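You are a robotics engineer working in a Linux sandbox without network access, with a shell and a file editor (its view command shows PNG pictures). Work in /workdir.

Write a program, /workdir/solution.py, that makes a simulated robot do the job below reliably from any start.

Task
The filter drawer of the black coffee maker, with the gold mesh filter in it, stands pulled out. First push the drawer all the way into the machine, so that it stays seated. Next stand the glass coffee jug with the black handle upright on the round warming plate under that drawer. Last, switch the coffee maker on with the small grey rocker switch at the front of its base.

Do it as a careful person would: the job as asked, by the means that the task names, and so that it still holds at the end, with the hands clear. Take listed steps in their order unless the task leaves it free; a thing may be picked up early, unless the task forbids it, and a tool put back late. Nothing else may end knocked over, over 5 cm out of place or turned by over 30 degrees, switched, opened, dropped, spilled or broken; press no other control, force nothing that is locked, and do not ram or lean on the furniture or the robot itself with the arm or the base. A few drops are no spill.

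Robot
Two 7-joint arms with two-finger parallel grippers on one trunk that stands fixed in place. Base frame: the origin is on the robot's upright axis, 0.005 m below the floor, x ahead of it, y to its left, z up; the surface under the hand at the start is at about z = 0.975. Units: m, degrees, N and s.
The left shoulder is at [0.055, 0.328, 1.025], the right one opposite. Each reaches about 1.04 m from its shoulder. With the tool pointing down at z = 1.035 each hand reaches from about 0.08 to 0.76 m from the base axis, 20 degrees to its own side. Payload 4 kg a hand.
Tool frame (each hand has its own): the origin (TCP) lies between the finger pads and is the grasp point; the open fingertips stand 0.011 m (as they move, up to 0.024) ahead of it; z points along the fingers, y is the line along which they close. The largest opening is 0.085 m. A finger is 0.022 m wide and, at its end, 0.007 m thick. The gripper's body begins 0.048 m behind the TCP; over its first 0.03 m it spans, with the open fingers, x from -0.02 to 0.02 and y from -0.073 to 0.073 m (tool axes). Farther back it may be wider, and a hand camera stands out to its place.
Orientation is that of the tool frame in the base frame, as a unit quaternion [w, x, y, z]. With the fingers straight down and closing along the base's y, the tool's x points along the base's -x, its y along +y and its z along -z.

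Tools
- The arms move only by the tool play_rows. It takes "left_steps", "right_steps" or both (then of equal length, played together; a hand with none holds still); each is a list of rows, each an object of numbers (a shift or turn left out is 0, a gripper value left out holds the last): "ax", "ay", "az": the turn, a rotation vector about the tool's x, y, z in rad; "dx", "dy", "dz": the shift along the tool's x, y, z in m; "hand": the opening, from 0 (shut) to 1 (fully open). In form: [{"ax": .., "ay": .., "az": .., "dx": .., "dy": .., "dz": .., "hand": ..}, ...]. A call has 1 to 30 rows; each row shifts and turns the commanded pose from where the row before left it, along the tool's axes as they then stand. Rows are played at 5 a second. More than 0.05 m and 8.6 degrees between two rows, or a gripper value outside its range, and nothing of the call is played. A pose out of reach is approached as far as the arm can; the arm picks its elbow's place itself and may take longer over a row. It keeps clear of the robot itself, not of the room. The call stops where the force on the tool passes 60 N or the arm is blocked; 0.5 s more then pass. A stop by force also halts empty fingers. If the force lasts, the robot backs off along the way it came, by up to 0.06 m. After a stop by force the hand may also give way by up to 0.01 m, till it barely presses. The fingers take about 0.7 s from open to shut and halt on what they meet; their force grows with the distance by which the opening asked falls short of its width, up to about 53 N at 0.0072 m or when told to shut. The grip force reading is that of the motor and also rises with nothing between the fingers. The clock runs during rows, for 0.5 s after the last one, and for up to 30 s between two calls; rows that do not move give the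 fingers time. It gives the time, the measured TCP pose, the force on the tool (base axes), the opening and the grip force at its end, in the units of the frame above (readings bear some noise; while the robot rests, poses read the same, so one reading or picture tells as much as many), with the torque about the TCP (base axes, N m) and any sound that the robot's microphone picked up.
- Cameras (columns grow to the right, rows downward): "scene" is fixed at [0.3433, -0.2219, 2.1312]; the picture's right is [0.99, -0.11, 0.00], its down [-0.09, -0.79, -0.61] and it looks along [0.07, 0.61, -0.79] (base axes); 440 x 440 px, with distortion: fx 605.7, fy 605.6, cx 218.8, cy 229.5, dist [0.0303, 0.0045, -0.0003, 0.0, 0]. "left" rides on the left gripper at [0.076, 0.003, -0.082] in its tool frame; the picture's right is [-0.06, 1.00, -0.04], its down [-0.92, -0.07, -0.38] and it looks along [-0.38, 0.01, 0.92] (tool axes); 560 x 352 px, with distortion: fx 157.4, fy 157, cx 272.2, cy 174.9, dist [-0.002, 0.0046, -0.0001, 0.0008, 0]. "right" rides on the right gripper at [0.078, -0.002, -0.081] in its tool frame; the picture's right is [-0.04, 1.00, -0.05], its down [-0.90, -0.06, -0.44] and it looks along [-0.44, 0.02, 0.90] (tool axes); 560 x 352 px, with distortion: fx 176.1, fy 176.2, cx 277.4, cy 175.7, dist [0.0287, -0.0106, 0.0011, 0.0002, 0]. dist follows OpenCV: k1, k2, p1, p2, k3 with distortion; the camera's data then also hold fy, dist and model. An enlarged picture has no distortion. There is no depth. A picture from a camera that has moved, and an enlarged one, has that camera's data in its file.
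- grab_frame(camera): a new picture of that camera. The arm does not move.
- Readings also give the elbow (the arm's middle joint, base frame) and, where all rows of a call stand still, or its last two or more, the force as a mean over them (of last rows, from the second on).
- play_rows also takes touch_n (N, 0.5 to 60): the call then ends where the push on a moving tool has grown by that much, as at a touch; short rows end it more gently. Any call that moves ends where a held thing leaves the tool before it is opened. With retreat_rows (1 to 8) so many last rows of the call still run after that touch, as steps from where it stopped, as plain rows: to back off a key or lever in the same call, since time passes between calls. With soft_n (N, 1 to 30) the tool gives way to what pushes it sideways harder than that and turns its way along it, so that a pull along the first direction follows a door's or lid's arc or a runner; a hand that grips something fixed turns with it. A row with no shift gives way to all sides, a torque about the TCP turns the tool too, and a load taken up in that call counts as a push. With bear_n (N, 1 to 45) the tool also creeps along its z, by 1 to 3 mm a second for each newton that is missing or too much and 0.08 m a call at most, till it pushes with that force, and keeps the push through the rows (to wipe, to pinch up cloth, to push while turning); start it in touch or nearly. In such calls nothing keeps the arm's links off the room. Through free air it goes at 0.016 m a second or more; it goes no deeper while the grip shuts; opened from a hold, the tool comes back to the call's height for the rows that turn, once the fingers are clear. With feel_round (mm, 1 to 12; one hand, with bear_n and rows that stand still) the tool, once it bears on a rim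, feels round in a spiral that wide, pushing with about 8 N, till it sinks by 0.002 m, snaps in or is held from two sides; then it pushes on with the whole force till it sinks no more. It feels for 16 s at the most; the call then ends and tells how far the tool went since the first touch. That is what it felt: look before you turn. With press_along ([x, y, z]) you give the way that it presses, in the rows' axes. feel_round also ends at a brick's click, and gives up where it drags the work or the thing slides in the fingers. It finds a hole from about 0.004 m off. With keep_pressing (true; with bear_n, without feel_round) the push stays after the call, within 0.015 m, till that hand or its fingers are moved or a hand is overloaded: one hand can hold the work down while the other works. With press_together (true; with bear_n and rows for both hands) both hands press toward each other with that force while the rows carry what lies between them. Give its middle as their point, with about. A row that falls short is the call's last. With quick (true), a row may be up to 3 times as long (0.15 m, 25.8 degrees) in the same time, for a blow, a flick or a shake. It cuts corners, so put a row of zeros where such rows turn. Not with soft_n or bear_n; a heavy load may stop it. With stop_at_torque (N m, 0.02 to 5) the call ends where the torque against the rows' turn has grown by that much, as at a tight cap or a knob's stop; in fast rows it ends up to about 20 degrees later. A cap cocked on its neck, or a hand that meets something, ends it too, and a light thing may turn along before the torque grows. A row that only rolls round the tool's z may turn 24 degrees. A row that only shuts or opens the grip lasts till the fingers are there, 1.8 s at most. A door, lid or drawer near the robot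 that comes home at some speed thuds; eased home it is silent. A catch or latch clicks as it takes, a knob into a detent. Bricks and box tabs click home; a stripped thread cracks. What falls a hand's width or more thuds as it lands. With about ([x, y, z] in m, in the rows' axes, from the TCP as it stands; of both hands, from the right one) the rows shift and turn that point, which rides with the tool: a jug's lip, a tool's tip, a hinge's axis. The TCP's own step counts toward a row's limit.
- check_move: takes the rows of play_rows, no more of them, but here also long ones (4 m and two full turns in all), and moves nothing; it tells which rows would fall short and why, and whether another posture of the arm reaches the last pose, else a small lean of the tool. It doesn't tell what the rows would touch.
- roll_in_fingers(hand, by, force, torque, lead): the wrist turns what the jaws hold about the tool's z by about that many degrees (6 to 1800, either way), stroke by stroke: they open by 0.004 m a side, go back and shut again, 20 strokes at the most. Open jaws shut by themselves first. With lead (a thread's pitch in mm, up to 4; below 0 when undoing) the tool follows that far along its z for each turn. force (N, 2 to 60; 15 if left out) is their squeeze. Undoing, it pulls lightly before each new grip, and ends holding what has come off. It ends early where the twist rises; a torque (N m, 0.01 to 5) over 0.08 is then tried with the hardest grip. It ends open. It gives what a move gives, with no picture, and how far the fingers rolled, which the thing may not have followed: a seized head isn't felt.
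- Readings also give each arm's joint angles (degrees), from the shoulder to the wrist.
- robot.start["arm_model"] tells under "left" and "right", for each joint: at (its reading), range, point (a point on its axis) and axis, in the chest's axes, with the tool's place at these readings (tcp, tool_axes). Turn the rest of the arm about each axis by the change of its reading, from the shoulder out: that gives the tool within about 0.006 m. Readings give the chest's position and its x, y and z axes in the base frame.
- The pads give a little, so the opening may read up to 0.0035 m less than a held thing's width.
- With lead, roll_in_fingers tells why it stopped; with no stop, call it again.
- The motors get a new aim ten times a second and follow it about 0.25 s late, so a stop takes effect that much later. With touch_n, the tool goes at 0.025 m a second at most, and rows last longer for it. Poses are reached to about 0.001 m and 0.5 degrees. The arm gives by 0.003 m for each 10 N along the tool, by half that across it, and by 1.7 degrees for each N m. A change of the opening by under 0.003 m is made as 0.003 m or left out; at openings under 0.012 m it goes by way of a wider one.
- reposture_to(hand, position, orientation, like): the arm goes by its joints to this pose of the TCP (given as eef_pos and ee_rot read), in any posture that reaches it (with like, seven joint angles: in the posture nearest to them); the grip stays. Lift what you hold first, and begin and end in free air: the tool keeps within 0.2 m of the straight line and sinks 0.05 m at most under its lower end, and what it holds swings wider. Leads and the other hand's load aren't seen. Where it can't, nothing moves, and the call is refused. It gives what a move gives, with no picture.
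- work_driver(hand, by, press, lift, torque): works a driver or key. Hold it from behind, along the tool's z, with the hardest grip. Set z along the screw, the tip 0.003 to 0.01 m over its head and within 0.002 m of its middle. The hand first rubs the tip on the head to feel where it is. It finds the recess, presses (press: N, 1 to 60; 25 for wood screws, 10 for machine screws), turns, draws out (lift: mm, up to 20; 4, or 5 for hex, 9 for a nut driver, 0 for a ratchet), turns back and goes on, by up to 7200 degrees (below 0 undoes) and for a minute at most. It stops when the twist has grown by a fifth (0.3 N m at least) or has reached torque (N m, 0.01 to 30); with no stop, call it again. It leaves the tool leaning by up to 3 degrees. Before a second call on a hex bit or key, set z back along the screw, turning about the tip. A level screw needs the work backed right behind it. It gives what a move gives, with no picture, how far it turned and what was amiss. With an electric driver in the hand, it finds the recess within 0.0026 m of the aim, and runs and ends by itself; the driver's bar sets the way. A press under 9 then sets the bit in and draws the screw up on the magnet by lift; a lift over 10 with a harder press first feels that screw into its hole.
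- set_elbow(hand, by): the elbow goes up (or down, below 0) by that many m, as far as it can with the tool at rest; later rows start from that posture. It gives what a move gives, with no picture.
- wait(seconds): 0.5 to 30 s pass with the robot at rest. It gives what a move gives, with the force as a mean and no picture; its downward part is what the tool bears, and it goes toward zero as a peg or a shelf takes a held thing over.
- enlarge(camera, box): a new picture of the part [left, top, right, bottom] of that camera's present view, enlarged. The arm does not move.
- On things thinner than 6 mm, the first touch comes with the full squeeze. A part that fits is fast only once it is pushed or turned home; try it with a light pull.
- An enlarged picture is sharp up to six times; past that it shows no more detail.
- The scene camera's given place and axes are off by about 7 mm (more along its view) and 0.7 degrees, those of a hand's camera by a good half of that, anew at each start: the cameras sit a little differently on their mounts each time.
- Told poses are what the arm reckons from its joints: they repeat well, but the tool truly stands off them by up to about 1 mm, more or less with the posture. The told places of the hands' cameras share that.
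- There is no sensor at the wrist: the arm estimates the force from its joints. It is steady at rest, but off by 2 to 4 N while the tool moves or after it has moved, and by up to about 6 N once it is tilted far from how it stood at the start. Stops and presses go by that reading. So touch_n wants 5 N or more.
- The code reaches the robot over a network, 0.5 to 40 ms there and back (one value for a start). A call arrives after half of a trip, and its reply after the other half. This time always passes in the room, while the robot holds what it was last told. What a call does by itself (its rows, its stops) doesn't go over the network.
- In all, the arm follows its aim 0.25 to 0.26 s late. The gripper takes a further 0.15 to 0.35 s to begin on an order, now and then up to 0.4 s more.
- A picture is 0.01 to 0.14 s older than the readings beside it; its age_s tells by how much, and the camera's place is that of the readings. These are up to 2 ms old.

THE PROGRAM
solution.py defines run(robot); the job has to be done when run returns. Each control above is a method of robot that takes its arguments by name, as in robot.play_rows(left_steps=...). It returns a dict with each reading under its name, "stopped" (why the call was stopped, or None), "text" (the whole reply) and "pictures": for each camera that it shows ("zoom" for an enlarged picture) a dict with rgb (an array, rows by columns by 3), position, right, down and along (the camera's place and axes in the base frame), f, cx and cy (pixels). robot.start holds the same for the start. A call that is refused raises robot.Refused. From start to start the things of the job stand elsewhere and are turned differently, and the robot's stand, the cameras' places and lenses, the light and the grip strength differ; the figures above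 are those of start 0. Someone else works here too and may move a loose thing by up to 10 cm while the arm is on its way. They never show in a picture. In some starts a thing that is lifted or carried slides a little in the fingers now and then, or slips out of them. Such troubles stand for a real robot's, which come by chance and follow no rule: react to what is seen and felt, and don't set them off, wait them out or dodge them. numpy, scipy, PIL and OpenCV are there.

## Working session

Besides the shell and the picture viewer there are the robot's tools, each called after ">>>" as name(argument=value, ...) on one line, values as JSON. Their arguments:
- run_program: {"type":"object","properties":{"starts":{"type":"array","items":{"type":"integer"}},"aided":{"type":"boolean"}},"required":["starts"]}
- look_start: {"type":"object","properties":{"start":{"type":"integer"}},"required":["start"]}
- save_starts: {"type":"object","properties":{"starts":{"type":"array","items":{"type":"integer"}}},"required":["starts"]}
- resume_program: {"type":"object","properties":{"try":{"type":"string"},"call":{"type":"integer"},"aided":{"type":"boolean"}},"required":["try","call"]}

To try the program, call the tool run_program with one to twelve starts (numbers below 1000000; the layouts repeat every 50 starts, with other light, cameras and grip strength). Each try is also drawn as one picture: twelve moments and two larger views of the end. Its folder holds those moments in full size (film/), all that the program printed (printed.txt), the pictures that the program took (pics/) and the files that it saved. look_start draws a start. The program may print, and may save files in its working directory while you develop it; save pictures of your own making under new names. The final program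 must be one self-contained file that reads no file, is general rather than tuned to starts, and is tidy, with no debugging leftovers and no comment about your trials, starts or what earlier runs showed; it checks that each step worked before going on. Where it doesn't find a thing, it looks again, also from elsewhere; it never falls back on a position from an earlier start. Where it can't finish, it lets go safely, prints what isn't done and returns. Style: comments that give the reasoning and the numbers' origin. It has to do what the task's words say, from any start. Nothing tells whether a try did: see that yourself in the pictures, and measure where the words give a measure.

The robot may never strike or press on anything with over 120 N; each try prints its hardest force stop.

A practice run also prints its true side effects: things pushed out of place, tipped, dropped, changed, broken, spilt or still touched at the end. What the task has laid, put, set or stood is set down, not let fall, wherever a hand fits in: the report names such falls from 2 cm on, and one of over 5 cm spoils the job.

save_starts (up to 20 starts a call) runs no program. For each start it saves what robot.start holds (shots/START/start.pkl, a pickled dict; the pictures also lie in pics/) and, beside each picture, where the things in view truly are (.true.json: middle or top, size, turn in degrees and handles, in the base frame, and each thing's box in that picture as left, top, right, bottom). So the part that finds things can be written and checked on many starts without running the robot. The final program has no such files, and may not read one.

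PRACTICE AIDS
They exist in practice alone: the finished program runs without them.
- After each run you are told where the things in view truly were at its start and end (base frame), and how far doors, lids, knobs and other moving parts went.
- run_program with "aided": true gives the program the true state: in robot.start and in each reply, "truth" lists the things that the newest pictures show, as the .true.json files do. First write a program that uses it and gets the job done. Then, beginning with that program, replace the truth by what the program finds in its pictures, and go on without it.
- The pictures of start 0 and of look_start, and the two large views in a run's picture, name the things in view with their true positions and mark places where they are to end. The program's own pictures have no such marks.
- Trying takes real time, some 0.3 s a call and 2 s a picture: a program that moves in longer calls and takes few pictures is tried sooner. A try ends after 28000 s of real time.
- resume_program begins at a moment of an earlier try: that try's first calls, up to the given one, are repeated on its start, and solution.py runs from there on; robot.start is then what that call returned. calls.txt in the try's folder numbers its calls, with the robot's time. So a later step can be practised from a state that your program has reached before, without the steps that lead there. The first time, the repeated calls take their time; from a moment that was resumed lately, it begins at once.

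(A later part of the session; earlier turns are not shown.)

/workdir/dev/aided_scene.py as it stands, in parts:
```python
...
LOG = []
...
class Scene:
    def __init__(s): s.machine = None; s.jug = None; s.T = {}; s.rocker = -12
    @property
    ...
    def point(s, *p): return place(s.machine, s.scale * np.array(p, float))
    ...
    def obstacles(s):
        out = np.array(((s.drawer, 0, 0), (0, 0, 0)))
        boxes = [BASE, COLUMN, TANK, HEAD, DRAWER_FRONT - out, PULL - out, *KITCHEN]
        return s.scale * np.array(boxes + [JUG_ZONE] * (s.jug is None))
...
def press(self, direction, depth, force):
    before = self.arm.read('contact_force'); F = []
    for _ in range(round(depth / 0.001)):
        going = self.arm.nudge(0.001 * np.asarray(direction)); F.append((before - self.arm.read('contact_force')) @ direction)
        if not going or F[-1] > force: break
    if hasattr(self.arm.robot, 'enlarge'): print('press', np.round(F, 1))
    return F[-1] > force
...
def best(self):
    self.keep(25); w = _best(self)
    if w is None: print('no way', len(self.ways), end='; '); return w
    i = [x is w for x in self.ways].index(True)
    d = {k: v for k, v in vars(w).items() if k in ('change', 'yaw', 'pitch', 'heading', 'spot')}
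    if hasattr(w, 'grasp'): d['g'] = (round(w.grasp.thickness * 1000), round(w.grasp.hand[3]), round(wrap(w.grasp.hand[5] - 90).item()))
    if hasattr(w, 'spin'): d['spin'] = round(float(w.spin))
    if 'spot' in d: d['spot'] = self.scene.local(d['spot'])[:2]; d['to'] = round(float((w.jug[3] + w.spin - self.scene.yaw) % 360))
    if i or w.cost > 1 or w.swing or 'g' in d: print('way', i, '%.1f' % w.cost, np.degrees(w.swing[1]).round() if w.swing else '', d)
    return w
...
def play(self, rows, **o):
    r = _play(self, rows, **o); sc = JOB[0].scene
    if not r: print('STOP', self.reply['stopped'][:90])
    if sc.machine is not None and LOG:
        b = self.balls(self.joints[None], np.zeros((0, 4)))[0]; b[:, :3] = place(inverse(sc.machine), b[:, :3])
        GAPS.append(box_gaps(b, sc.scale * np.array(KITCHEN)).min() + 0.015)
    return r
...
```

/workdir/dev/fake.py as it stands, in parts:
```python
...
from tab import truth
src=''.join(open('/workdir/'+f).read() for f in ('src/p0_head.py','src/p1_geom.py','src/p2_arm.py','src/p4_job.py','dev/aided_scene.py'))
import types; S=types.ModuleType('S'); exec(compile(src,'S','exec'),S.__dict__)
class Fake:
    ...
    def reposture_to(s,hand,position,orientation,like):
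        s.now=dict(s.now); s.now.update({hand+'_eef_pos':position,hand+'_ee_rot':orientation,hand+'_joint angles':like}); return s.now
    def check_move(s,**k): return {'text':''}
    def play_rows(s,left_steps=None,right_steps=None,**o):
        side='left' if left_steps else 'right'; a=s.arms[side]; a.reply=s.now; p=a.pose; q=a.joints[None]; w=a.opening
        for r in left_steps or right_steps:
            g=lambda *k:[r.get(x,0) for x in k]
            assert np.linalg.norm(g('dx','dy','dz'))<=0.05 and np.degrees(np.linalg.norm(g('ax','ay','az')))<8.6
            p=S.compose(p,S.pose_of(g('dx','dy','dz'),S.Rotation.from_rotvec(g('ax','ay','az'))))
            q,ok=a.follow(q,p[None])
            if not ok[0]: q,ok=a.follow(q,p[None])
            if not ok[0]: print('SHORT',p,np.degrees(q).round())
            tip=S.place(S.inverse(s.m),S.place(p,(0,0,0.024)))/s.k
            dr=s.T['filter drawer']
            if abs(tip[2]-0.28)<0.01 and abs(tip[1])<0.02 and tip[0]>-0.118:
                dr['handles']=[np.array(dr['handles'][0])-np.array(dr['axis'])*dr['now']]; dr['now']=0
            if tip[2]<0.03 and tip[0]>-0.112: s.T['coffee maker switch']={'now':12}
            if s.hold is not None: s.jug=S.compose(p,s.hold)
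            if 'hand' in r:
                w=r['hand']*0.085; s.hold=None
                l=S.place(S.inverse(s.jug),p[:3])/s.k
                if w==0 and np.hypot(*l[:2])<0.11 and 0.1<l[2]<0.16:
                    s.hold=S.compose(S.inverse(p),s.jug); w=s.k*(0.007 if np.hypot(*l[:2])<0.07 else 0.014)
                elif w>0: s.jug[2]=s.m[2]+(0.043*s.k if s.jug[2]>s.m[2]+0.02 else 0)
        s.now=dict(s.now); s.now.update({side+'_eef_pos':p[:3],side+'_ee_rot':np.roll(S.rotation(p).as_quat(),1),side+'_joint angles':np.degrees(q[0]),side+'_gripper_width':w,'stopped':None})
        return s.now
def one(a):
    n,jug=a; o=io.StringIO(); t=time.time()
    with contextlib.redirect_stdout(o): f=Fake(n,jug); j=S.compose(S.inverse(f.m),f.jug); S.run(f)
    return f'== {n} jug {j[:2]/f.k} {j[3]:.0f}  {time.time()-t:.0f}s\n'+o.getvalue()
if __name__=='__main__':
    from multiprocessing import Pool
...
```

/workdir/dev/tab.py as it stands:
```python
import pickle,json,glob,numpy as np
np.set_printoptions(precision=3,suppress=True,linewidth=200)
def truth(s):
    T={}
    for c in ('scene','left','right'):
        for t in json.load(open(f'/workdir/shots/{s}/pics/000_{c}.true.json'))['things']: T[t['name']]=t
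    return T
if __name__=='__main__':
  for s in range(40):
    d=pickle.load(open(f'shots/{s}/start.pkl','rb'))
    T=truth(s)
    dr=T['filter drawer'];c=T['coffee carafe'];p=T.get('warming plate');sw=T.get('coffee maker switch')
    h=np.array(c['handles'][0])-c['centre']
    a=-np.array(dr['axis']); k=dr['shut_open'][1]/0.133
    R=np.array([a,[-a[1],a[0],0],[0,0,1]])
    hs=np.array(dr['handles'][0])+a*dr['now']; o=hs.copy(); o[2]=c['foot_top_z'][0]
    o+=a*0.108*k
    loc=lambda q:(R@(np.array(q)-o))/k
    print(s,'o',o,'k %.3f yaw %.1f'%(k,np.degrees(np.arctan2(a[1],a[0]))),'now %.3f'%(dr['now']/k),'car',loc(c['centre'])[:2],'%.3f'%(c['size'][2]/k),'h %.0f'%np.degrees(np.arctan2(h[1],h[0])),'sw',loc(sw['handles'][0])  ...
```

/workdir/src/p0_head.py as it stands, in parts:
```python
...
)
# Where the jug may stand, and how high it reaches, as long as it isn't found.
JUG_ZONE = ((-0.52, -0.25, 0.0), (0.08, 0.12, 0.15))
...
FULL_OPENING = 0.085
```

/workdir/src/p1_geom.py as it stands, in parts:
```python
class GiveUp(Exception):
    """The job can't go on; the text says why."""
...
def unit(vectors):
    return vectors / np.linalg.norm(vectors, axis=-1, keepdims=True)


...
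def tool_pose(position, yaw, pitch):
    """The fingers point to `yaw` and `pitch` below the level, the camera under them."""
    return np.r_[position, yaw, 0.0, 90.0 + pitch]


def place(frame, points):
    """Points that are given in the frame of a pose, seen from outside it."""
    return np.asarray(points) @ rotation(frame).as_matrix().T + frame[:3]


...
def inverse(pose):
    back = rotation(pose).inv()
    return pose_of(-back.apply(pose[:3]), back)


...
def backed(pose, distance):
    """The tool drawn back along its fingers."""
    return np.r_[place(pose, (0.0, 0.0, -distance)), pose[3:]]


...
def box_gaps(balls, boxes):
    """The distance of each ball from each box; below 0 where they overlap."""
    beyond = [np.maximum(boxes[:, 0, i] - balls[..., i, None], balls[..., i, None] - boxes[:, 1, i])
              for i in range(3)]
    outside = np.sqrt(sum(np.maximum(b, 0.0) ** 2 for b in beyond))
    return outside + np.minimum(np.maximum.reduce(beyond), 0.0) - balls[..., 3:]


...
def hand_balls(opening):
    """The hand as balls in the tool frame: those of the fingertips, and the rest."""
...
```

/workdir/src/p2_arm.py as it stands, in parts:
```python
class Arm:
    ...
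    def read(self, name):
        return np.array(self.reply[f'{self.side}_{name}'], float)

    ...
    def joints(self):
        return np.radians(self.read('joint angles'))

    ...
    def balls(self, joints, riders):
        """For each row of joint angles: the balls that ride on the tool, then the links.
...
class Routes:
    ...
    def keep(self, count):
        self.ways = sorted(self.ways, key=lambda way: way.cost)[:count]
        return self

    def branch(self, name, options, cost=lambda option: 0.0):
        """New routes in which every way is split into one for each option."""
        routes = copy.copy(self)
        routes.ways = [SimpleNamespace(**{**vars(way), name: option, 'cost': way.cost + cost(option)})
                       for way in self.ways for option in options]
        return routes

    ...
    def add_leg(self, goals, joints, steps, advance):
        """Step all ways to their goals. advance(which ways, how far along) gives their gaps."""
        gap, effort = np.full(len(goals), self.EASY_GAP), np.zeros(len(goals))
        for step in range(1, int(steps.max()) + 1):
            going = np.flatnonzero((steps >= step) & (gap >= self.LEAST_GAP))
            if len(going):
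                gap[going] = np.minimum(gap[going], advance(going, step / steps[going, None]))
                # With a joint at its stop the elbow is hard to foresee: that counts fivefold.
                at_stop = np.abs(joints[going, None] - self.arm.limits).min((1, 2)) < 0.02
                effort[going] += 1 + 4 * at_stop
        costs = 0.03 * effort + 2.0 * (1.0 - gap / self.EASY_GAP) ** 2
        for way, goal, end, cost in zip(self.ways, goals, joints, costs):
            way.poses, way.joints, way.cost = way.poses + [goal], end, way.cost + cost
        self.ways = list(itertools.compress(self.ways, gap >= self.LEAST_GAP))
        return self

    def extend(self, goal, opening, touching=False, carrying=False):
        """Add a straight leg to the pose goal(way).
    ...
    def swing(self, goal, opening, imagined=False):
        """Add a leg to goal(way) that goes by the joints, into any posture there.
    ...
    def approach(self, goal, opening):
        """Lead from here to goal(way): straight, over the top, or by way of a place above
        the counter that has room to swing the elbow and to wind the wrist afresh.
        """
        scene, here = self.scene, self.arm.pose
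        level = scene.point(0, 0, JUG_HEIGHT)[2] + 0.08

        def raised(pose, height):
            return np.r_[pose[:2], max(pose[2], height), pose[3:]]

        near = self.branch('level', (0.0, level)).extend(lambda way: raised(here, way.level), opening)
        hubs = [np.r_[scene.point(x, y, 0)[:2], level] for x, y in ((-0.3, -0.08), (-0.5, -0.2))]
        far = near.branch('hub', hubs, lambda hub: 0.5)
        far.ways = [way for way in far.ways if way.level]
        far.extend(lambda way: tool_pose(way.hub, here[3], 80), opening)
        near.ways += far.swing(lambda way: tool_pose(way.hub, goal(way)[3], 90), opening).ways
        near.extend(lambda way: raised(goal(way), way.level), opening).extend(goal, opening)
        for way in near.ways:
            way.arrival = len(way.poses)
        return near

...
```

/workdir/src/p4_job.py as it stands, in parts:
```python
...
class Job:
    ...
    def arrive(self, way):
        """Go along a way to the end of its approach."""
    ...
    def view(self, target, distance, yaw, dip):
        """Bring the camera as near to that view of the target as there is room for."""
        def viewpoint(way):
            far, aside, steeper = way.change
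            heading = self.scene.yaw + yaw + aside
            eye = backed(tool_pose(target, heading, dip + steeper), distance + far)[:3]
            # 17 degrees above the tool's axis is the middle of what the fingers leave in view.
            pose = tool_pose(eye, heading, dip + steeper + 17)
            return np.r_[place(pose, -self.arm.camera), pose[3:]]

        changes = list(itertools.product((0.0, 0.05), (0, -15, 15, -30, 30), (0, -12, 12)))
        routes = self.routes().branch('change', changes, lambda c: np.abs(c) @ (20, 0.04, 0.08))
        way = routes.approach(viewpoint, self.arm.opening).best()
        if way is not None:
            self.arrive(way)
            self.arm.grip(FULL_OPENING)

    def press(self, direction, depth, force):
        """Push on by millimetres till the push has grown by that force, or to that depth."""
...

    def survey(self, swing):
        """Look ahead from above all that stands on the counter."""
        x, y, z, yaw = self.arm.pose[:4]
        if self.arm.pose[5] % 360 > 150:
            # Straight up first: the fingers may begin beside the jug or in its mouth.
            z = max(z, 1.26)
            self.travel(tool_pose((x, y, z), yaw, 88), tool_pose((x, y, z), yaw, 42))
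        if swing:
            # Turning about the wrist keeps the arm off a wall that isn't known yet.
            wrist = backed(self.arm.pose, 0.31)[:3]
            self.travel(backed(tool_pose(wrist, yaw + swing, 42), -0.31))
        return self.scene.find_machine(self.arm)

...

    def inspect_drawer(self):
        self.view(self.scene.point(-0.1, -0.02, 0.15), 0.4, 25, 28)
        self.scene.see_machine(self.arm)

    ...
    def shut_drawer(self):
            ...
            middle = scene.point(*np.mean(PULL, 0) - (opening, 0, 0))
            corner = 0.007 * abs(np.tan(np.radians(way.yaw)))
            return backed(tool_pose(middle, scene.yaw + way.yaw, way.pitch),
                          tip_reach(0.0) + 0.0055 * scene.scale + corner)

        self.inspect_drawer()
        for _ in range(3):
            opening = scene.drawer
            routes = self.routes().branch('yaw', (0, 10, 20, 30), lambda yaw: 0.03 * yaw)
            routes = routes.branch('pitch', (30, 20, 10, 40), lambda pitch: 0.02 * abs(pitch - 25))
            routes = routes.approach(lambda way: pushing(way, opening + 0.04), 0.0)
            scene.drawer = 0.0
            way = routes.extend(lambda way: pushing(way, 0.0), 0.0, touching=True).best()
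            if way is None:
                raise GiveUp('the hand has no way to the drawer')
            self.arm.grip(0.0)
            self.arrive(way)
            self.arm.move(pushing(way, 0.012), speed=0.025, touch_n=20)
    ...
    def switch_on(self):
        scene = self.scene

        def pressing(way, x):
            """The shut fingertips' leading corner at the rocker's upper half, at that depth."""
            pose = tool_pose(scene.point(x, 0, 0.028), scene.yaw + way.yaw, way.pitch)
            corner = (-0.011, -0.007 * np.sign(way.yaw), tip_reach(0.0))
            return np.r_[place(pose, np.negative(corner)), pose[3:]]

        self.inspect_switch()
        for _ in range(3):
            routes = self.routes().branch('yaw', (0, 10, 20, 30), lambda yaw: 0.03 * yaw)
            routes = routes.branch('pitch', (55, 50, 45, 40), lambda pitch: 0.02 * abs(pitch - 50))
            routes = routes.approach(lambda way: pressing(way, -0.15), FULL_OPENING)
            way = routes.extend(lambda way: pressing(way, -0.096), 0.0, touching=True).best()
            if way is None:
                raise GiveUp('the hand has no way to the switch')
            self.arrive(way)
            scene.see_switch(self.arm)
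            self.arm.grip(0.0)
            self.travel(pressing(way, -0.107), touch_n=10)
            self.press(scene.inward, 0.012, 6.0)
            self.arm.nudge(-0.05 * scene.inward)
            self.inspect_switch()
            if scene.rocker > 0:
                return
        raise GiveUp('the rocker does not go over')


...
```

>>> run_program(starts=[0,5,37,39], aided=true)

```text
start 0: the program ran to its end; ended at 163 s after 167 calls; force stops 0; side effects: none; picture: runs/011_start0/film.png
truly, at the start (base frame, m): filter drawer middle [0.543, 0.438, 1.231], slid to 0.114 (shut 0.0, open 0.133); coffee carafe middle [0.377, 0.472, 1.05], turned 63.0 degrees; warming plate top [0.683, 0.438, 1.018], turned -90.0 degrees; coffee maker switch middle [0.587, 0.438, 0.996], turned to -12.0 degrees (shut -12.0, open 12.0); floral pot lid middle [0.455, 0.136, 1.085], turned -90.0 degrees; mesh coffee filter middle [0.566, 0.438, 1.246], turned -90.0 degrees; glass turntable plate middle [0.471, -0.109, 1.047], turned -90.0 degrees; glass turntable plate middle [0.471, -0.105, 1.036], turned -90.0 degrees; plastic bowl lid middle [0.661, -0.4, 1.116], turned 90.0 degrees; stemless wine glass middle [0.66, -0.27, 1.038], turned -90.0 degrees; water tank middle [0.685, 0.315, 1.119], turned -90.0 degrees; dish rack middle [0.64, -0.518, 1.054], turned -90.0 degrees; round storage lid middle [0.606, -0.59, 1.068], turned -90.0 degrees; wooden drain board middle [0.646, -0.516, 0.981], turned -90.0 degrees; baking sheet middle [0.471, -0.008, 1.016], turned -89.0 degrees; drying mat middle [0.497, -0.026, 0.978], turned -90.0 degrees
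truly, at the end (base frame, m): filter drawer middle [0.657, 0.438, 1.231], slid to 0.0 (shut 0.0, open 0.133); coffee carafe middle [0.659, 0.431, 1.092], turned -75.0 degrees; warming plate top [0.683, 0.438, 1.018], turned -90.0 degrees; coffee maker switch middle [0.587, 0.438, 0.996], turned to -11.7 degrees (shut -12.0, open 12.0); water tank middle [0.685, 0.315, 1.119], turned -90.0 degrees; coffee maker middle [0.717, 0.4, 1.156], turned -90.0 degrees; glass turntable plate middle [0.471, -0.109, 1.047], turned -90.0 degrees; glass turntable plate middle [0.471, -0.105, 1.036], turned -90.0 degrees; floral pot lid middle [0.455, 0.136, 1.085], turned -90.0 degrees; plastic bowl lid middle [0.661, -0.4, 1.116], turned 90.0 degrees; stemless wine glass middle [0.66, -0.27, 1.038], turned -90.0 degrees; little wooden sign middle [0.732, 0.161, 1.078], turned -90.0 degrees; dish rack middle [0.64, -0.518, 1.054], turned -90.0 degrees; round storage lid middle [0.606, -0.59, 1.068], turned -90.0 degrees; wooden drain board middle [0.646, -0.516, 0.981], turned -90.0 degrees; baking sheet middle [0.471, -0.008, 1.016], turned -89.0 degrees
truly, parts that move: filter drawer slides from 0 (shut) to 133 (open) mm: 114 at the start, 0 to 114 on the way, 0 at the end; coffee maker switch turns from -12 (shut) to 12 (open) degrees: -12 at the start, -12 to -11.7 on the way, -11.7 at the end
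press [1.3 0.9 0.5 0.7 1.3 2.5 4.9]
no way 0; way 0 2.8 [ -40.    4.  -38.   74.    3.  103. -151.] {'spot': array([-0.33,  0.01]), 'g': (14, 0, 90), 'spin': -123, 'to': 210}
w 14.5 53N tilt 0 z 13; w 14.5 53N tilt 0 z 12; press [-1.  -0.7 -0.8 -0.8  0.7  2.9  5.5]
way 0 2.2  {'heading': 195, 'g': (14, 180, 39)}
w 14.5 52N tilt 0 z 11; w 14.5 53N tilt 0 z 56; press [-1.2 -0.9 -0.5 -0.2 -0.3 -0.2  1.1  3.8]
press [-0.1  0.4  1.4  0.2  0.3  1.   2.5  4.8  7.6]
press [0.1 0.9 1.8 0.1 0.2 0.5 1.7 4.8 7. ]
press [ 0.3 -0.6 -0.6 -0.1 -0.9 -0.8  0.9  2.1  4.3  6.3]
Not done: switch the coffee maker on (the rocker does not go over).
least link gap 0.036

start 5: the program ran to its end; ended at 2 s after 1 calls; force stops 0; side effects: none; picture: runs/011_start5/film.png
truly, at the start (base frame, m): filter drawer middle [0.494, 0.504, 1.124], slid to 0.1163 (shut 0.0, open 0.121); coffee carafe middle [0.297, 0.492, 0.959], turned -145.0 degrees; warming plate top [0.632, 0.519, 0.93], turned -84.0 degrees; coffee maker switch middle [0.546, 0.51, 0.91], turned to -12.0 degrees (shut -12.0, open 12.0); round storage lid middle [0.666, -0.428, 0.975], turned -83.0 degrees; plastic bowl lid middle [0.696, -0.247, 1.019], turned 96.0 degrees; dish rack middle [0.688, -0.353, 0.961], turned -84.0 degrees; dishwasher latch middle [0.339, -0.227, 0.782], slid to 0.0 (shut 0.0, open 0.053); mesh coffee filter middle [0.514, 0.506, 1.138], turned -84.0 degrees; floral pot lid middle [0.456, 0.22, 0.991], turned -84.0 degrees; wooden drain board middle [0.693, -0.351, 0.896], turned -84.0 degrees; glass turntable plate middle [0.495, 0.002, 0.958], turned -84.0 degrees; glass turntable plate middle [0.495, 0.005, 0.948], turned -84.0 degrees; stemless wine glass middle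 [0.687, -0.149, 0.948], turned -83.0 degrees; tub lid middle [0.755, -0.394, 0.983], turned -84.0 degrees; dishwasher program dial middle [0.33, -0.433, 0.715], turned to 0.0 degrees (shut 0.0, open 180.0)
truly, at the end (base frame, m): filter drawer middle [0.494, 0.504, 1.124], slid to 0.1163 (shut 0.0, open 0.121); coffee carafe middle [0.297, 0.492, 0.959], turned -145.0 degrees; warming plate top [0.632, 0.519, 0.93], turned -84.0 degrees; coffee maker switch middle [0.546, 0.51, 0.91], turned to -12.0 degrees (shut -12.0, open 12.0); round storage lid middle [0.666, -0.428, 0.975], turned -83.0 degrees; plastic bowl lid middle [0.696, -0.247, 1.019], turned 96.0 degrees; dish rack middle [0.688, -0.353, 0.961], turned -84.0 degrees; dishwasher latch middle [0.339, -0.227, 0.782], slid to 0.0 (shut 0.0, open 0.053); floral pot lid middle [0.456, 0.22, 0.991], turned -84.0 degrees; mesh coffee filter middle [0.514, 0.506, 1.138], turned -84.0 degrees; wooden drain board middle [0.693, -0.351, 0.896], turned -84.0 degrees; glass turntable plate middle [0.495, 0.002, 0.958], turned -84.0 degrees; glass turntable plate middle [0.495, 0.005, 0.948], turned -84.0 degrees; stemless wine glass middle [0.687, -0.149, 0.948], turned -83.0 degrees; tub lid middle [0.755, -0.394, 0.983], turned -84.0 degrees; dishwasher program dial middle [0.33, -0.433, 0.715], turned to 0.0 degrees (shut 0.0, open 180.0)
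truly, parts that move: filter drawer slides from 0 (shut) to 121 (open) mm: 116.3 at the start, 116.3 to 116.3 on the way, 116.3 at the end; coffee maker switch turns from -12 (shut) to 12 (open) degrees: -12 at the start, -12 to -12 on the way, -12 at the end; dishwasher latch slides from 0 (shut) to 53 (open) mm: 0 at the start, 0 to 0 on the way, 0 at the end; dishwasher program dial turns from 0 (shut) to 180 (open) degrees: 0 at the start, 0 to 0 on the way, 0 at the end
STOP stopped in row 5 (left hand): the arm was blocked (upper arm on something outside); the co
Not done: shut the filter drawer; stand the jug on the warming plate; switch the coffee maker on (stopped in row 5 (left hand): the arm was blocked (upper arm on something outside); the commanded pose is now the measured one).

start 37: the program ran to its end; ended at 100 s after 105 calls; force stops 0; side effects: none; picture: runs/011_start37/film.png
truly, at the start (base frame, m): filter drawer middle [0.858, -0.139, 1.232], slid to 0.1277 (shut 0.0, open 0.133); coffee carafe middle [0.695, -0.018, 1.051], turned -55.0 degrees; coffee maker switch middle [0.902, -0.176, 0.997], turned to -12.0 degrees (shut -12.0, open 12.0); baking sheet middle [0.53, -0.447, 1.018], turned -128.0 degrees; glass turntable plate middle [0.466, -0.526, 1.048], turned -129.0 degrees; glass turntable plate middle [0.468, -0.523, 1.037], turned -129.0 degrees; baking sheet middle [0.533, -0.444, 1.005], turned -129.0 degrees; baking sheet middle [0.535, -0.441, 0.993], turned -131.0 degrees; floral pot lid middle [0.608, -0.328, 1.084], turned -129.0 degrees; drying mat middle [0.537, -0.479, 0.979], turned -129.0 degrees; dishwasher latch middle [0.165, -0.58, 0.856], slid to 0.0 (shut 0.0, open 0.059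)
truly, at the end (base frame, m): filter drawer middle [0.956, -0.22, 1.232], slid to 0.0 (shut 0.0, open 0.133); coffee carafe middle [0.954, -0.226, 1.093], turned -114.0 degrees; coffee maker switch middle [0.902, -0.176, 0.997], turned to -12.0 degrees (shut -12.0, open 12.0); water tank middle [0.9, -0.333, 1.12], turned -129.0 degrees; coffee maker middle [0.979, -0.288, 1.157], turned -129.0 degrees; floral pot lid middle [0.608, -0.328, 1.084], turned -129.0 degrees; little wooden sign middle [0.838, -0.482, 1.071], turned -129.0 degrees; vase of yellow flowers middle [0.905, -0.533, 1.126], turned -129.0 degrees; towel drawer middle [0.696, -0.239, 0.766], slid to 0.0 (shut 0.0, open 0.404); coffee maker cord middle [1.001, -0.52, 1.015]; baking sheet middle [0.53, -0.447, 1.018], turned -128.0 degrees; baking sheet middle [0.533, -0.444, 1.005], turned -129.0 degrees; baking sheet middle [0.535, -0.441, 0.993], turned -131.0 degrees; coffee maker plug middle [1.014, -0.571, 1.158], turned -129.0 degrees; drying mat middle [0.537, -0.479, 0.979], turned -129.0 degrees
truly, parts that move: filter drawer slides from 0 (shut) to 133 (open) mm: 127.7 at the start, -0 to 127.7 on the way, 0 at the end; coffee maker switch turns from -12 (shut) to 12 (open) degrees: -12 at the start, -12 to -12 on the way, -12 at the end; dishwasher latch slides from 0 (shut) to 59 (open) mm: 0 at the start, 0 to 0 on the way, 0 at the end; towel drawer slides from 0 (shut) to 404 (open) mm: 0 at the start, 0 to 0 on the way, 0 at the end
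way 0 1.1  {'yaw': 20, 'pitch': 30}
press [ 0.1  0.2 -1.  -1.1 -1.1 -0.4  0.1  2.1  3.8]
no way 0; no way 0; way 0 1.8  {'spot': array([-0.33,  0.01]), 'g': (14, 180, 70), 'spin': -44, 'to': 210}
Trying again: the jug has been moved
no way 0; no way 0; way 0 2.4  {'spot': array([-0.27, -0.02]), 'g': (14, 180, 70), 'spin': -44, 'to': 210}
w 14.4 86N tilt 0 z 10; w 14.4 86N tilt 0 z 13; press [0.7 0.4 0.6 0.5 1.3 3.  5. ]
way 0 1.5  {'heading': 195, 'g': (14, 180, 39)}
w 14.4 86N tilt 0 z 13; w 14.4 86N tilt 0 z 54; press [1.4 1.9 0.5 0.7 0.7 3.4 4.9]
no way 0; Not done: switch the coffee maker on (the hand has no way to the switch).
least link gap 0.036

start 39: the program ran to its end; ended at 172 s after 192 calls; force stops 0; side effects: none; picture: runs/011_start39/film.png
truly, at the start (base frame, m): filter drawer middle [0.524, 0.499, 1.12], slid to 0.1124 (shut 0.0, open 0.122); coffee carafe middle [0.471, 0.529, 0.954], turned 159.0 degrees; warming plate top [0.659, 0.51, 0.925], turned -85.0 degrees; coffee maker switch middle [0.572, 0.503, 0.905], turned to -12.0 degrees (shut -12.0, open 12.0); mesh coffee filter middle [0.544, 0.501, 1.134], turned -85.0 degrees; round storage lid middle [0.666, -0.422, 0.969], turned -86.0 degrees; plastic bowl lid middle [0.703, -0.259, 1.015], turned 95.0 degrees; dish rack middle [0.692, -0.366, 0.956], turned -85.0 degrees; dishwasher latch middle [0.345, -0.231, 0.776], slid to 0.0 (shut 0.0, open 0.053); floral pot lid middle [0.475, 0.216, 0.983], turned -86.0 degrees; glass turntable plate middle [0.507, -0.006, 0.951], turned -85.0 degrees; wooden drain board middle [0.697, -0.364, 0.891], turned -85.0 degrees; glass turntable plate middle [0.507, -0.002, 0.941], turned -85.0 degrees; stemless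 wine glass middle [0.689, -0.137, 0.943], turned -85.0 degrees; tub lid middle [0.758, -0.409, 0.978], turned -85.0 degrees; dishwasher program dial middle [0.331, -0.437, 0.709], turned to 0.0 degrees (shut 0.0, open 180.0)
truly, at the end (base frame, m): filter drawer middle [0.636, 0.508, 1.12], slid to 0.0 (shut 0.0, open 0.122); coffee carafe middle [0.639, 0.505, 0.993], turned -81.0 degrees; warming plate top [0.659, 0.51, 0.925], turned -85.0 degrees; coffee maker switch middle [0.572, 0.503, 0.905], turned to -11.8 degrees (shut -12.0, open 12.0); mesh coffee filter middle [0.657, 0.51, 1.134], turned -85.0 degrees; water tank middle [0.67, 0.398, 1.017], turned -85.0 degrees; coffee maker middle [0.694, 0.478, 1.051], turned -85.0 degrees; floral pot lid middle [0.475, 0.216, 0.983], turned -86.0 degrees; little wooden sign middle [0.725, 0.261, 0.971], turned -85.0 degrees; round storage lid middle [0.666, -0.422, 0.969], turned -86.0 degrees; vase of yellow flowers middle [0.801, 0.27, 1.028], turned -85.0 degrees; plastic bowl lid middle [0.703, -0.259, 1.015], turned 95.0 degrees; dish rack middle [0.692, -0.366, 0.956], turned -85.0 degrees; dishwasher latch middle [0.345, -0.231, 0.776], slid to 0.0 (shut 0.0, open 0.053); towel drawer middle [0.477, 0.331, 0.694], slid to 0.0 (shut 0.0, open 0.37); glass turntable plate middle [0.507, -0.006, 0.951], turned -85.0 degrees
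truly, parts that move: filter drawer slides from 0 (shut) to 122 (open) mm: 112.4 at the start, -0 to 112.4 on the way, 0 at the end; coffee maker switch turns from -12 (shut) to 12 (open) degrees: -12 at the start, -12 to -11.8 on the way, -11.8 at the end; dishwasher latch slides from 0 (shut) to 53 (open) mm: 0 at the start, 0 to 0 on the way, 0 at the end; dishwasher program dial turns from 0 (shut) to 180 (open) degrees: 0 at the start, 0 to 0 on the way, 0 at the end; towel drawer slides from 0 (shut) to 370 (open) mm: 0 at the start, 0 to 0 on the way, 0 at the end
press [ 0.2  0.1  0.   0.  -0.1  1.5  4.8]
no way 0; way 0 16.3  {'spot': array([-0.22, -0.02]), 'g': (6, 240, 90), 'spin': 61, 'to': 125}
w 7.2 24N tilt 1 z 11; w 7.2 24N tilt 1 z 10; press [0.1 0.1 0.2 1.5 3.1 4.4]
no way 0; way 0 4.2  {'spot': array([-0.18, -0.05]), 'g': (6, 150, 90), 'spin': 51, 'to': 175}
w 7.2 24N tilt 2 z 8; w 7.2 24N tilt 1 z 10; press [0.2 0.1 0.4 0.6 2.3 3.7]
way 0 2.7 [-137.  -39.  -69.   91.  -37.  102. -115.] {'heading': 185, 'g': (13, 180, 45)}
w 13.2 23N tilt 0 z 13; w 13.2 23N tilt 0 z 52; press [-0.3 -0.3 -0.2 -0.4 -0.2 -0.5  0.8  3.5  5.3]
press [ 0.  -0.2 -0.4 -0.3 -0.1 -0.3  2.   2.8  4.5  7.4]
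press [-0.2  0.2  0.2  0.1  0.4  0.7  3.3  5.6  7.5]
press [-0.1  0.2 -0.   0.2  0.3  1.7  3.6  5.7  8.1]
Not done: switch the coffee maker on (the rocker does not go over).
least link gap 0.033
```

```bash
cd /workdir && python - <<'E'
s=open('src/p4_job.py').read()
a=s.index("    def survey"); b=s.index("    def inspect_drawer")
s=s[:a]+'''    def survey(self, inward):
        """Look ahead, or turned by so many degrees toward the robot's middle, from above the counter."""
        side = 1 if self.arm.side == 'left' else -1
        here = self.arm.pose
        # Straight up first: the fingers may begin beside the jug or in its mouth.
        up = np.r_[here[:2], max(here[2], 1.22), here[3:]]
        # The hand turns about its wrist, which so stays off a side wall that isn't known yet.
        goal = backed(tool_pose((0.11, 0.3 * side, 1.47), -inward * side, 42), -0.31)
        routes = self.routes().extend(lambda way: up, FULL_OPENING)
        swung = routes.swing(lambda way: goal, FULL_OPENING)
        routes.extend(lambda way: goal, FULL_OPENING).ways += swung.ways
        way = routes.best()
        if way is not None:
            way.arrival = None
            self.arrive(way)
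        return self.scene.find_machine(self.arm)

    def find_machine(self):
        for inward in (0, 0, 30, 30):
            if self.survey(inward):
                break
            self.arm, self.idle_arm = self.idle_arm, self.arm
        else:
            raise GiveUp('the coffee maker was not found')
        plate = self.scene.machine[:3]
        if np.linalg.norm(self.idle_arm.points[1] - plate) < np.linalg.norm(self.arm.points[1] - plate):
            self.arm, self.idle_arm = self.idle_arm, self.arm
            self.survey(0)

'''+s[b:]
s=s.replace("(0, -12, 12)))","(0, -12, 12, -24)))")
s=s.replace("""            self.press(scene.inward, 0.012, 6.0)
""","""            self.press(scene.inward, 0.011, 3.0)
            self.press(unit(scene.inward + (0, 0, 1)), 0.007, 7.0)
""").replace("scene.point(x, 0, 0.028)","scene.point(x, 0, 0.027)")
s=s.replace("""branch('yaw', (0, 10, 20, 30), lambda yaw: 0.03 * yaw)
            routes = routes.branch('pitch', (55, 50, 45, 40)""","""branch('yaw', (0, 10, 20, 30, 40), lambda yaw: 0.03 * yaw)
            routes = routes.branch('pitch', (55, 50, 45, 40)""")
open('src/p4_job.py','w').write(s)
s=open('src/p0_head.py').read()
s=s.replace("# Where the jug may stand","""# Until the machine is found (base frame): all beside the robot's shoulders, and all
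# that may stand on a counter at about z = 0.975.
UNSEEN = (((-1.0, 0.45, 0.0), (2.0, 2.0, 3.0)), ((-1.0, -2.0, 0.0), (2.0, -0.45, 3.0)),
          ((0.2, -2.0, 0.0), (2.0, 2.0, 1.15)))
# Where the jug may stand""")
open('src/p0_head.py','w').write(s)
s=open('dev/aided_scene.py').read()
s=s.replace("s.machine = None; s.jug","s.machine = np.zeros(6); s.jug").replace("        out = np.array(((s.drawer","        if not s.machine.any(): return np.array(UNSEEN)\n        out = np.array(((s.drawer").replace("sc.machine is not None and LOG","sc.machine.any() and LOG")
s=s.replace("        if not going or F[-1] > force: break","""        if LOG and direction[2] > 0.1: print([t['now'] for t in self.arm.robot.enlarge(camera=self.arm.side, box=[0, 0, 560, 352])['truth'] if 'switch' in t['name']], end='')
        if not going or F[-1] > force: break""")
s=s.replace("print('press', np.round(F, 1))","print('press', len(F), np.round(F[-7 if direction[2] > 0.1 else -3:], 1))")
s=s.replace("if i or w.cost > 1 or w.swing or 'g' in d: print('way', i, '%.1f' % w.cost, np.degrees(w.swing[1]).round() if w.swing else '', d)","if i or w.cost > 2 or 'g' in d: print('way', i, '%.1f' % w.cost, 'swing' if w.swing else '', *d.values())")
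open('dev/aided_scene.py','w').write(s)
s=open('dev/fake.py').read()
s=s.replace("            tip=S.place","            s.gap(a,q)\n            tip=S.place").replace("    def check_move","""    def gap(s,a,q):
        b=a.balls(q,S.hand_balls(a.opening)[1]); b[...,:3]=S.place(S.inverse(s.m),b[...,:3]); g=S.box_gaps(b,s.k*np.array(S.KITCHEN))
        if g.min()<s.least[0]: s.least=(round(g.min(),3),[int(x) for x in np.unravel_index(g.argmin(),g.shape)[1:]])
    least=(1,)
    def check_move""").replace("        s.now=dict(s.now); s.now.update({hand","        a=s.arms[hand]; a.reply=s.now; s.gap(a,np.linspace(a.joints,np.radians(like),20))\n        s.now=dict(s.now); s.now.update({hand").replace("{time.time()-t:.0f}s\\n'+o.getvalue()","{time.time()-t:.0f}s {f.least[0]} {f.least[1]} '+o.getvalue().replace('no way 0;','-').replace('\\n',' | ')+'\\n'")
open('dev/fake.py','w').write(s)
E
OMP_NUM_THREADS=1 OPENBLAS_NUM_THREADS=1 python dev/fake.py $(seq 0 39)
```

```text
== 0 jug [-0.327  0.045] -27  6s 0.013 [23, 0] - way 0 2.4  [-0.33  0.01] (14, 0, 90) -123 210 | way 0 2.9 swing 195 (14, 180, 39) | 
== 1 jug [-0.248 -0.072] -169  6s 0.019 [7, 1] - way 0 1.3  [-0.18 -0.05] (12, 180, 70) -16 175 | way 0 1.9  185 (12, 180, 45) | 
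== 2 jug [-0.373 -0.022] 10  7s 0.022 [7, 1] - way 0 1.3  [-0.33 -0.02] (14, 0, 90) -175 195 | way 0 2.9 swing 195 (14, 180, 39) | 
== 3 jug [-0.327  0.002] 165  5s 0.012 [14, 5] - way 0 3.3 swing [-0.27 -0.02] (13, 0, 70) 45 210 | way 0 3.6 swing 185 (13, 180, 45) | 
== 4 jug [-0.364 -0.051] -27  6s 0.023 [7, 1] - way 0 1.8 swing [-0.33 -0.02] (14, 0, 90) -123 210 | way 0 2.9 swing 195 (14, 180, 39) | 
== 5 jug [-0.357 -0.01 ] 119  6s 0.013 [18, 0] - - way 0 15.1  [-0.18 -0.02] (6, 180, 90) 6 125 | - way 0 4.6  [-0.18 -0.02] (6, 150, 90) 50 175 | way 0 2.4  185 (13, 180, 45) | 
== 6 jug [-0.34   0.039] -142  5s 0.019 [7, 1] way 0 2.1  | - way 0 2.0  [-0.22  0.01] (12, 180, 90) -8 210 | way 0 3.6 swing 185 (12, 180, 45) | 
== 7 jug [-0.294  0.014] -117  5s 0.02 [7, 1] - way 0 1.2  [-0.27  0.01] (12, 0, 90) -33 210 | way 0 3.1 swing 185 (12, 180, 45) | 
== 8 jug [-0.201 -0.041] 153  4s 0.021 [12, 5] - way 0 0.7  [-0.22 -0.05] (14, 180, 90) 22 175 | way 0 3.3  185 (14, 180, 39) | 
== 9 jug [-0.346  0.018] -85  6s 0.022 [7, 1] - way 0 1.1  [-0.33  0.01] (14, 0, 90) -80 195 | way 0 2.2  195 (14, 180, 39) | 
== 10 jug [-0.167  0.022] -104  4s 0.008 [14, 5] - way 0 7.2 swing [-0.22 -0.02] (6, 210, 90) -46 210 | way 0 4.4 swing 185 (12, 180, 45) | 
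== 11 jug [-0.214 -0.066] 9  6s 0.028 [12, 5] - way 0 5.5 swing [-0.27 -0.05] (7, 210, 90) 166 175 | way 0 1.9  195 (14, 180, 39) | 
== 12 jug [-0.351  0.012] -65  4s 0.002 [23, 0] way 0 2.5  | - way 0 6.5  [-0.22 -0.02] (6, 420, 90) -85 210 | way 0 5.1 swing 195 (12, 180, 45) | 
== 13 jug [-0.264  0.002] 15  6s 0.018 [14, 5] - way 0 3.8  [-0.27 -0.02] (14, 0, 70) -165 210 | SHORT [   0.446    0.402    1.174 -151.718   -0.     160.   ] [[-24.  26. -18.  57.   0. 117. -22.]] | - way 0 0.5  [-0.27 -0.02] (14, 0, 90) 0 210 | way 0 2.9 swing 195 (14, 180, 39) | 
== 14 jug [-0.242  0.014] 21  8s 0.004 [18, 2] - - - way 0 19.2 swing [-0.22  0.01] (6, 330, 90) -61 320 | - - way 0 13.1  [-0.22 -0.02] (6, 420, 90) -110 210 | way 0 5.1 swing 185 (12, 180, 45) | 
== 15 jug [-0.213 -0.029] 137  6s 0.019 [18, 0] - way 0 3.9  [-0.22 -0.02] (7, 150, 90) 38 175 | way 0 1.7  195 (14, 180, 39) | 
== 16 jug [-0.386  0.026] -66  4s 0.008 [14, 5] - way 0 7.4 swing [-0.18 -0.02] (6, 210, 90) -84 210 | way 0 3.8  185 (12, 180, 45) | SHORT [  0.427   0.451   0.98   20.362  -0.    135.   ] [[-10.  -4.   6. 145. 146.   7.  30.]] | SHORT [  0.424   0.465   0.977  14.112  -0.    135.   ] [[ 38. -10.  61. 145. 175.   5.  16.]] | 
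== 17 jug [-0.2   -0.028] 73  4s 0.004 [8, 2] - way 0 2.4  (0.0, 15, 12) | - way 0 5.4  [-0.18 -0.05] (6, -30, 90) 102 175 | way 0 5.2 swing 185 (13, 180, 45) | 
== 18 jug [-0.304 -0.006] 27  7s 0.017 [18, 0] - way 0 2.7  [-0.33 -0.02] (14, 0, 70) -177 210 | - way 0 0.5  [-0.33 -0.02] (14, 0, 90) 0 210 | way 0 2.9 swing 195 (14, 180, 39) | 
== 19 jug [-0.218 -0.01 ] 116  6s 0.015 [12, 5] - way 0 4.3  [-0.22 -0.05] (6, 180, 90) 59 175 | way 0 1.9  185 (12, 180, 45) | 
== 20 jug [-0.222 -0.062] 116  6s 0.02 [7, 1] - way 0 5.1 swing [-0.18 -0.05] (6, 120, 90) 59 175 | way 0 2.7 swing 185 (13, 180, 45) | 
== 21 jug [-0.239 -0.01 ] -18  6s 0.016 [23, 0] - - way 0 4.5  [-0.27 -0.05] (6, 120, 90) 193 175 | way 0 3.8 swing 195 (13, 180, 45) | 
== 22 jug [-0.365 -0.047] 40  6s 0.023 [14, 5] - way 0 2.2  [-0.33 -0.05] (13, 0, 90) -190 210 | way 0 2.2  195 (13, 180, 39) | 
== 23 jug [-0.295  0.014] 166  6s 0.014 [14, 0] - way 0 3.5 swing [-0.27 -0.05] (13, 0, 70) 9 175 | way 0 3.4 swing 185 (13, 180, 45) | 
== 24 jug [-0.273 -0.032] -100  4s 0.017 [18, 0] - way 0 6.2 swing [-0.18  0.01] (6, 240, 90) -50 210 | way 0 3.1 swing 185 (12, 180, 45) | 
== 25 jug [-0.219 -0.003] 172  5s 0.024 [18, 0] - way 0 0.7  [-0.22 -0.02] (14, 180, 90) 3 175 | way 0 1.4  195 (14, 180, 39) | 
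== 26 jug [-0.292  0.015] -90  5s 0.022 [23, 0] - way 0 1.1  [-0.27  0.01] (12, 0, 90) -60 210 | way 0 3.0 swing 185 (12, 180, 45) | 
== 27 jug [-0.296 -0.035] 34  5s -0.013 [23, 0] - way 0 4.2 swing [-0.27 -0.02] (13, 0, 70) 176 210 | way 0 3.7 swing 195 (13, 180, 39) | way 0 3.1  40 50 | 
== 28 jug [-0.249 -0.057] -17  5s 0.007 [18, 0] - way 0 4.3  [-0.27 -0.02] (13, 0, 70) -133 210 | way 0 3.8 swing 185 (13, 180, 45) | 
== 29 jug [-0.241  0.012] -35  5s 0.003 [18, 2] - way 0 2.2  (0.0, 30, 0) | - way 0 7.5  [-0.22 -0.02] (6, 420, 90) -115 210 | way 0 3.8  185 (13, 180, 45) | 
== 30 jug [-0.366 -0.017] 98  5s 0.02 [18, 2] - - way 0 2.2  [-0.27 -0.05] (13, 0, 70) 77 175 | way 0 3.0 swing 185 (13, 180, 39) | 
== 31 jug [-0.221 -0.045] 102  6s 0.027 [12, 5] - way 0 3.2 swing [-0.27 -0.05] (14, 0, 70) 73 175 | - way 0 0.5  [-0.27 -0.05] (14, 0, 90) 0 175 | way 0 3.0 swing 195 (14, 180, 30) | 
== 32 jug [-0.312 -0.002] -39  6s 0.009 [18, 0] - way 0 18.7 swing [-0.18 -0.02] (6, 180, 90) -96 225 | - way 0 4.0 swing [-0.18 -0.02] (13, 0, 90) -50 175 | way 0 4.0 swing 185 (13, 180, 45) | 
== 33 jug [-0.315  0.034] 6  6s 0.019 [7, 1] - way 0 5.9 swing [-0.27 -0.05] (6, 150, 90) 169 175 | way 0 2.8 swing 185 (12, 180, 45) | 
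== 34 jug [-0.258 -0.05 ] 169  4s 0.004 [18, 0] way 0 7.9 swing 185 (13, 180, 45) | 
== 35 jug [-0.219 -0.046] 96  4s 0.018 [18, 2] - way 0 4.5  [-0.18 -0.05] (6, 150, 90) 79 175 | way 0 2.8 swing 185 (13, 180, 45) | 
== 36 jug [-0.353 -0.028] -56  5s 0.01 [14, 5] - way 0 5.1  [-0.22 -0.02] (6, 420, 90) -94 210 | way 0 4.4 swing 195 (13, 180, 45) | 
== 37 jug [-0.349  0.013] -106  3s -0.007 [18, 0] way 0 2.7  (0.0, 15, -24) | - way 0 1.7  [-0.33  0.01] (14, 180, 70) -44 210 | way 0 1.4  195 (14, 180, 39) | 
== 38 jug [-0.212  0.048] 168  5s 0.024 [18, 0] - way 0 4.9  [-0.22 -0.02] (7, 180, 90) 7 175 | way 0 2.2 swing 195 (14, 180, 39) | 
== 39 jug [-0.212  0.016] 64  7s 0.019 [18, 2] - way 0 17.0 swing [-0.22 -0.02] (6, 240, 90) 61 125 | - way 0 4.2  [-0.18 -0.05] (6, 150, 90) 50 175 | way 0 2.1  185 (13, 180, 45) | 
```

```bash
cd /workdir && python - <<'E'
s=open('src/p2_arm.py').read()
s=s.replace('''                # With a joint at its stop the elbow is hard to foresee: that counts fivefold.
                at_stop = np.abs(joints[going, None] - self.arm.limits).min((1, 2)) < 0.02
                effort[going] += 1 + 4 * at_stop
''','''                # Near a joint's stop or with the wrist straight the arm is hard to foresee.
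                at_stop = np.abs(joints[going, None] - self.arm.limits).min((1, 2)) < 0.05
                effort[going] += 1 + 5 * (at_stop | (np.abs(joints[going, 5]) < 0.35))
''')
s=s.replace('''        near = self.branch('level', (0.0, level)).extend(lambda way: raised(here, way.level), opening)
        hubs = [np.r_[scene.point(x, y, 0)[:2], level] for x, y in ((-0.3, -0.08), (-0.5, -0.2))]
        far = near.branch('hub', hubs, lambda hub: 0.5)
        far.ways = [way for way in far.ways if way.level]
        far.extend(lambda way: tool_pose(way.hub, here[3], 80), opening)
        near.ways += far.swing(lambda way: tool_pose(way.hub, goal(way)[3], 90), opening).ways
''','''        near = self.branch('level', (0.0, level)).extend(lambda way: raised(here, way.level), opening)
        swung = []
        for x, y in ((-0.3, -0.08), (-0.42, -0.17)):
            hub = np.r_[scene.point(x, y, 0)[:2], level]
            far = near.branch('pitch', (90, 70), lambda pitch: 0.5)
            far = far.extend(lambda way: tool_pose(hub, here[3], way.pitch), opening).keep(1)
            swung += far.branch('level', [level]).swing(
                lambda way: tool_pose(hub, goal(way)[3], 90), opening).ways
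        near.ways += swung
''')
open('src/p2_arm.py','w').write(s)
s=open('src/p4_job.py').read()
s=s.replace("""            way = routes.best()
            if way is not None:
                return way
""","""            way = routes.extend(lambda way: backed(way.poses[-1], 0.05), self.OPENING, carrying=True).best()
            if way is not None:
                return way
""")
open('src/p4_job.py','w').write(s)
E
OMP_NUM_THREADS=1 OPENBLAS_NUM_THREADS=1 python dev/fake.py 5 12 13 14 16 18 27 29 31 32 34 37; cat src/p0_head.py src/p1_geom.py src/p2_arm.py src/p4_job.py dev/aided_scene.py > solution.py
```

```text
== 5 jug [-0.357 -0.01 ] 119  2s 0.005 [23, 0] - way 0 3.3  30 20 | - way 0 5.9  [-0.18 -0.02] (6, -30, 90) 56 175 | way 0 4.2 swing 90 185 (13, 180, 45) | 
== 12 jug [-0.351  0.012] -65  2s 0.002 [23, 0] way 0 2.9  | - way 0 7.6  [-0.22 -0.02] (6, 420, 90) -85 210 | way 0 6.4 swing 90 195 (12, 180, 45) | way 0 2.0  20 45 | 
== 13 jug [-0.264  0.002] 15  3s 0.022 [18, 0] - way 0 4.9  [-0.33 -0.02] (14, 0, 70) -200 175 | way 0 3.4 swing 90 185 (14, 180, 45) | 
== 14 jug [-0.242  0.014] 21  4s 0.009 [7, 0] - way 0 19.3  [-0.22  0.01] (6, 330, 90) -61 320 | - way 0 16.5  [-0.22  0.01] (6, 390, 90) -60 260 | - way 0 1.0  [-0.22  0.01] (12, 0, 90) -50 210 | way 0 4.3 swing 90 195 (12, 180, 45) | 
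== 16 jug [-0.386  0.026] -66  4s 0.008 [14, 5] - way 0 19.4  [-0.18 -0.02] (6, 390, 90) -9 285 | - way 0 18.6  [-0.18 -0.02] (6, 120, 65) -25 260 | - way 0 6.6  [-0.18 -0.02] (6, 420, 90) -50 210 | way 0 7.0 swing 90 185 (12, 180, 45) | 
== 18 jug [-0.304 -0.006] 27  3s 0.017 [18, 0] - way 0 3.2  [-0.33 -0.02] (14, 0, 70) -212 175 | way 0 3.3 swing 90 185 (14, 180, 45) | 
== 27 jug [-0.296 -0.035] 34  3s 0.005 [18, 0] - way 0 5.5  [-0.27 -0.02] (13, 0, 90) -184 210 | way 0 3.6 swing 90 185 (13, 180, 45) | 
== 29 jug [-0.241  0.012] -35  0s 0.004 [23, 0] - way 0 2.2  (0.0, 30, 0) | - Not done: shut the filter drawer; stand the jug on the warming plate; switch the coffee maker on (the hand has no way to the drawer). | 
== 31 jug [-0.221 -0.045] 102  3s 0.023 [7, 1] - way 0 4.4  [-0.22 -0.02] (7, 180, 90) 73 175 | way 0 3.1 swing 90 185 (14, 180, 45) | 
== 32 jug [-0.312 -0.002] -39  4s 0.019 [18, 2] - way 0 19.4  [-0.18 -0.02] (6, 360, 90) -36 285 | - way 0 18.1  [-0.18 -0.02] (6, 360, 90) 0 285 | - way 0 18.1  [-0.18 -0.02] (6, 360, 90) 0 285 | - way 0 18.1  [-0.18 -0.02] (6, 360, 90) 0 285 | - way 0 18.1  [-0.18 -0.02] (6, 360, 90) 0 285 | - way 0 18.1  [-0.18 -0.02] (6, 360, 90) 0 285 | Not done: stand the jug on the warming plate; switch the coffee maker on (the jug could not be brought onto the plate). | 
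== 34 jug [-0.258 -0.05 ] 169  1s 0.004 [18, 0] way 0 9.3 swing 70 185 (13, 180, 45) | 
== 37 jug [-0.349  0.013] -106  2s -0.007 [18, 0] way 0 2.7  (0.0, 15, -24) | - way 0 2.0  [-0.33  0.01] (14, 180, 70) -44 210 | way 0 1.4  195 (14, 180, 39) | 
```

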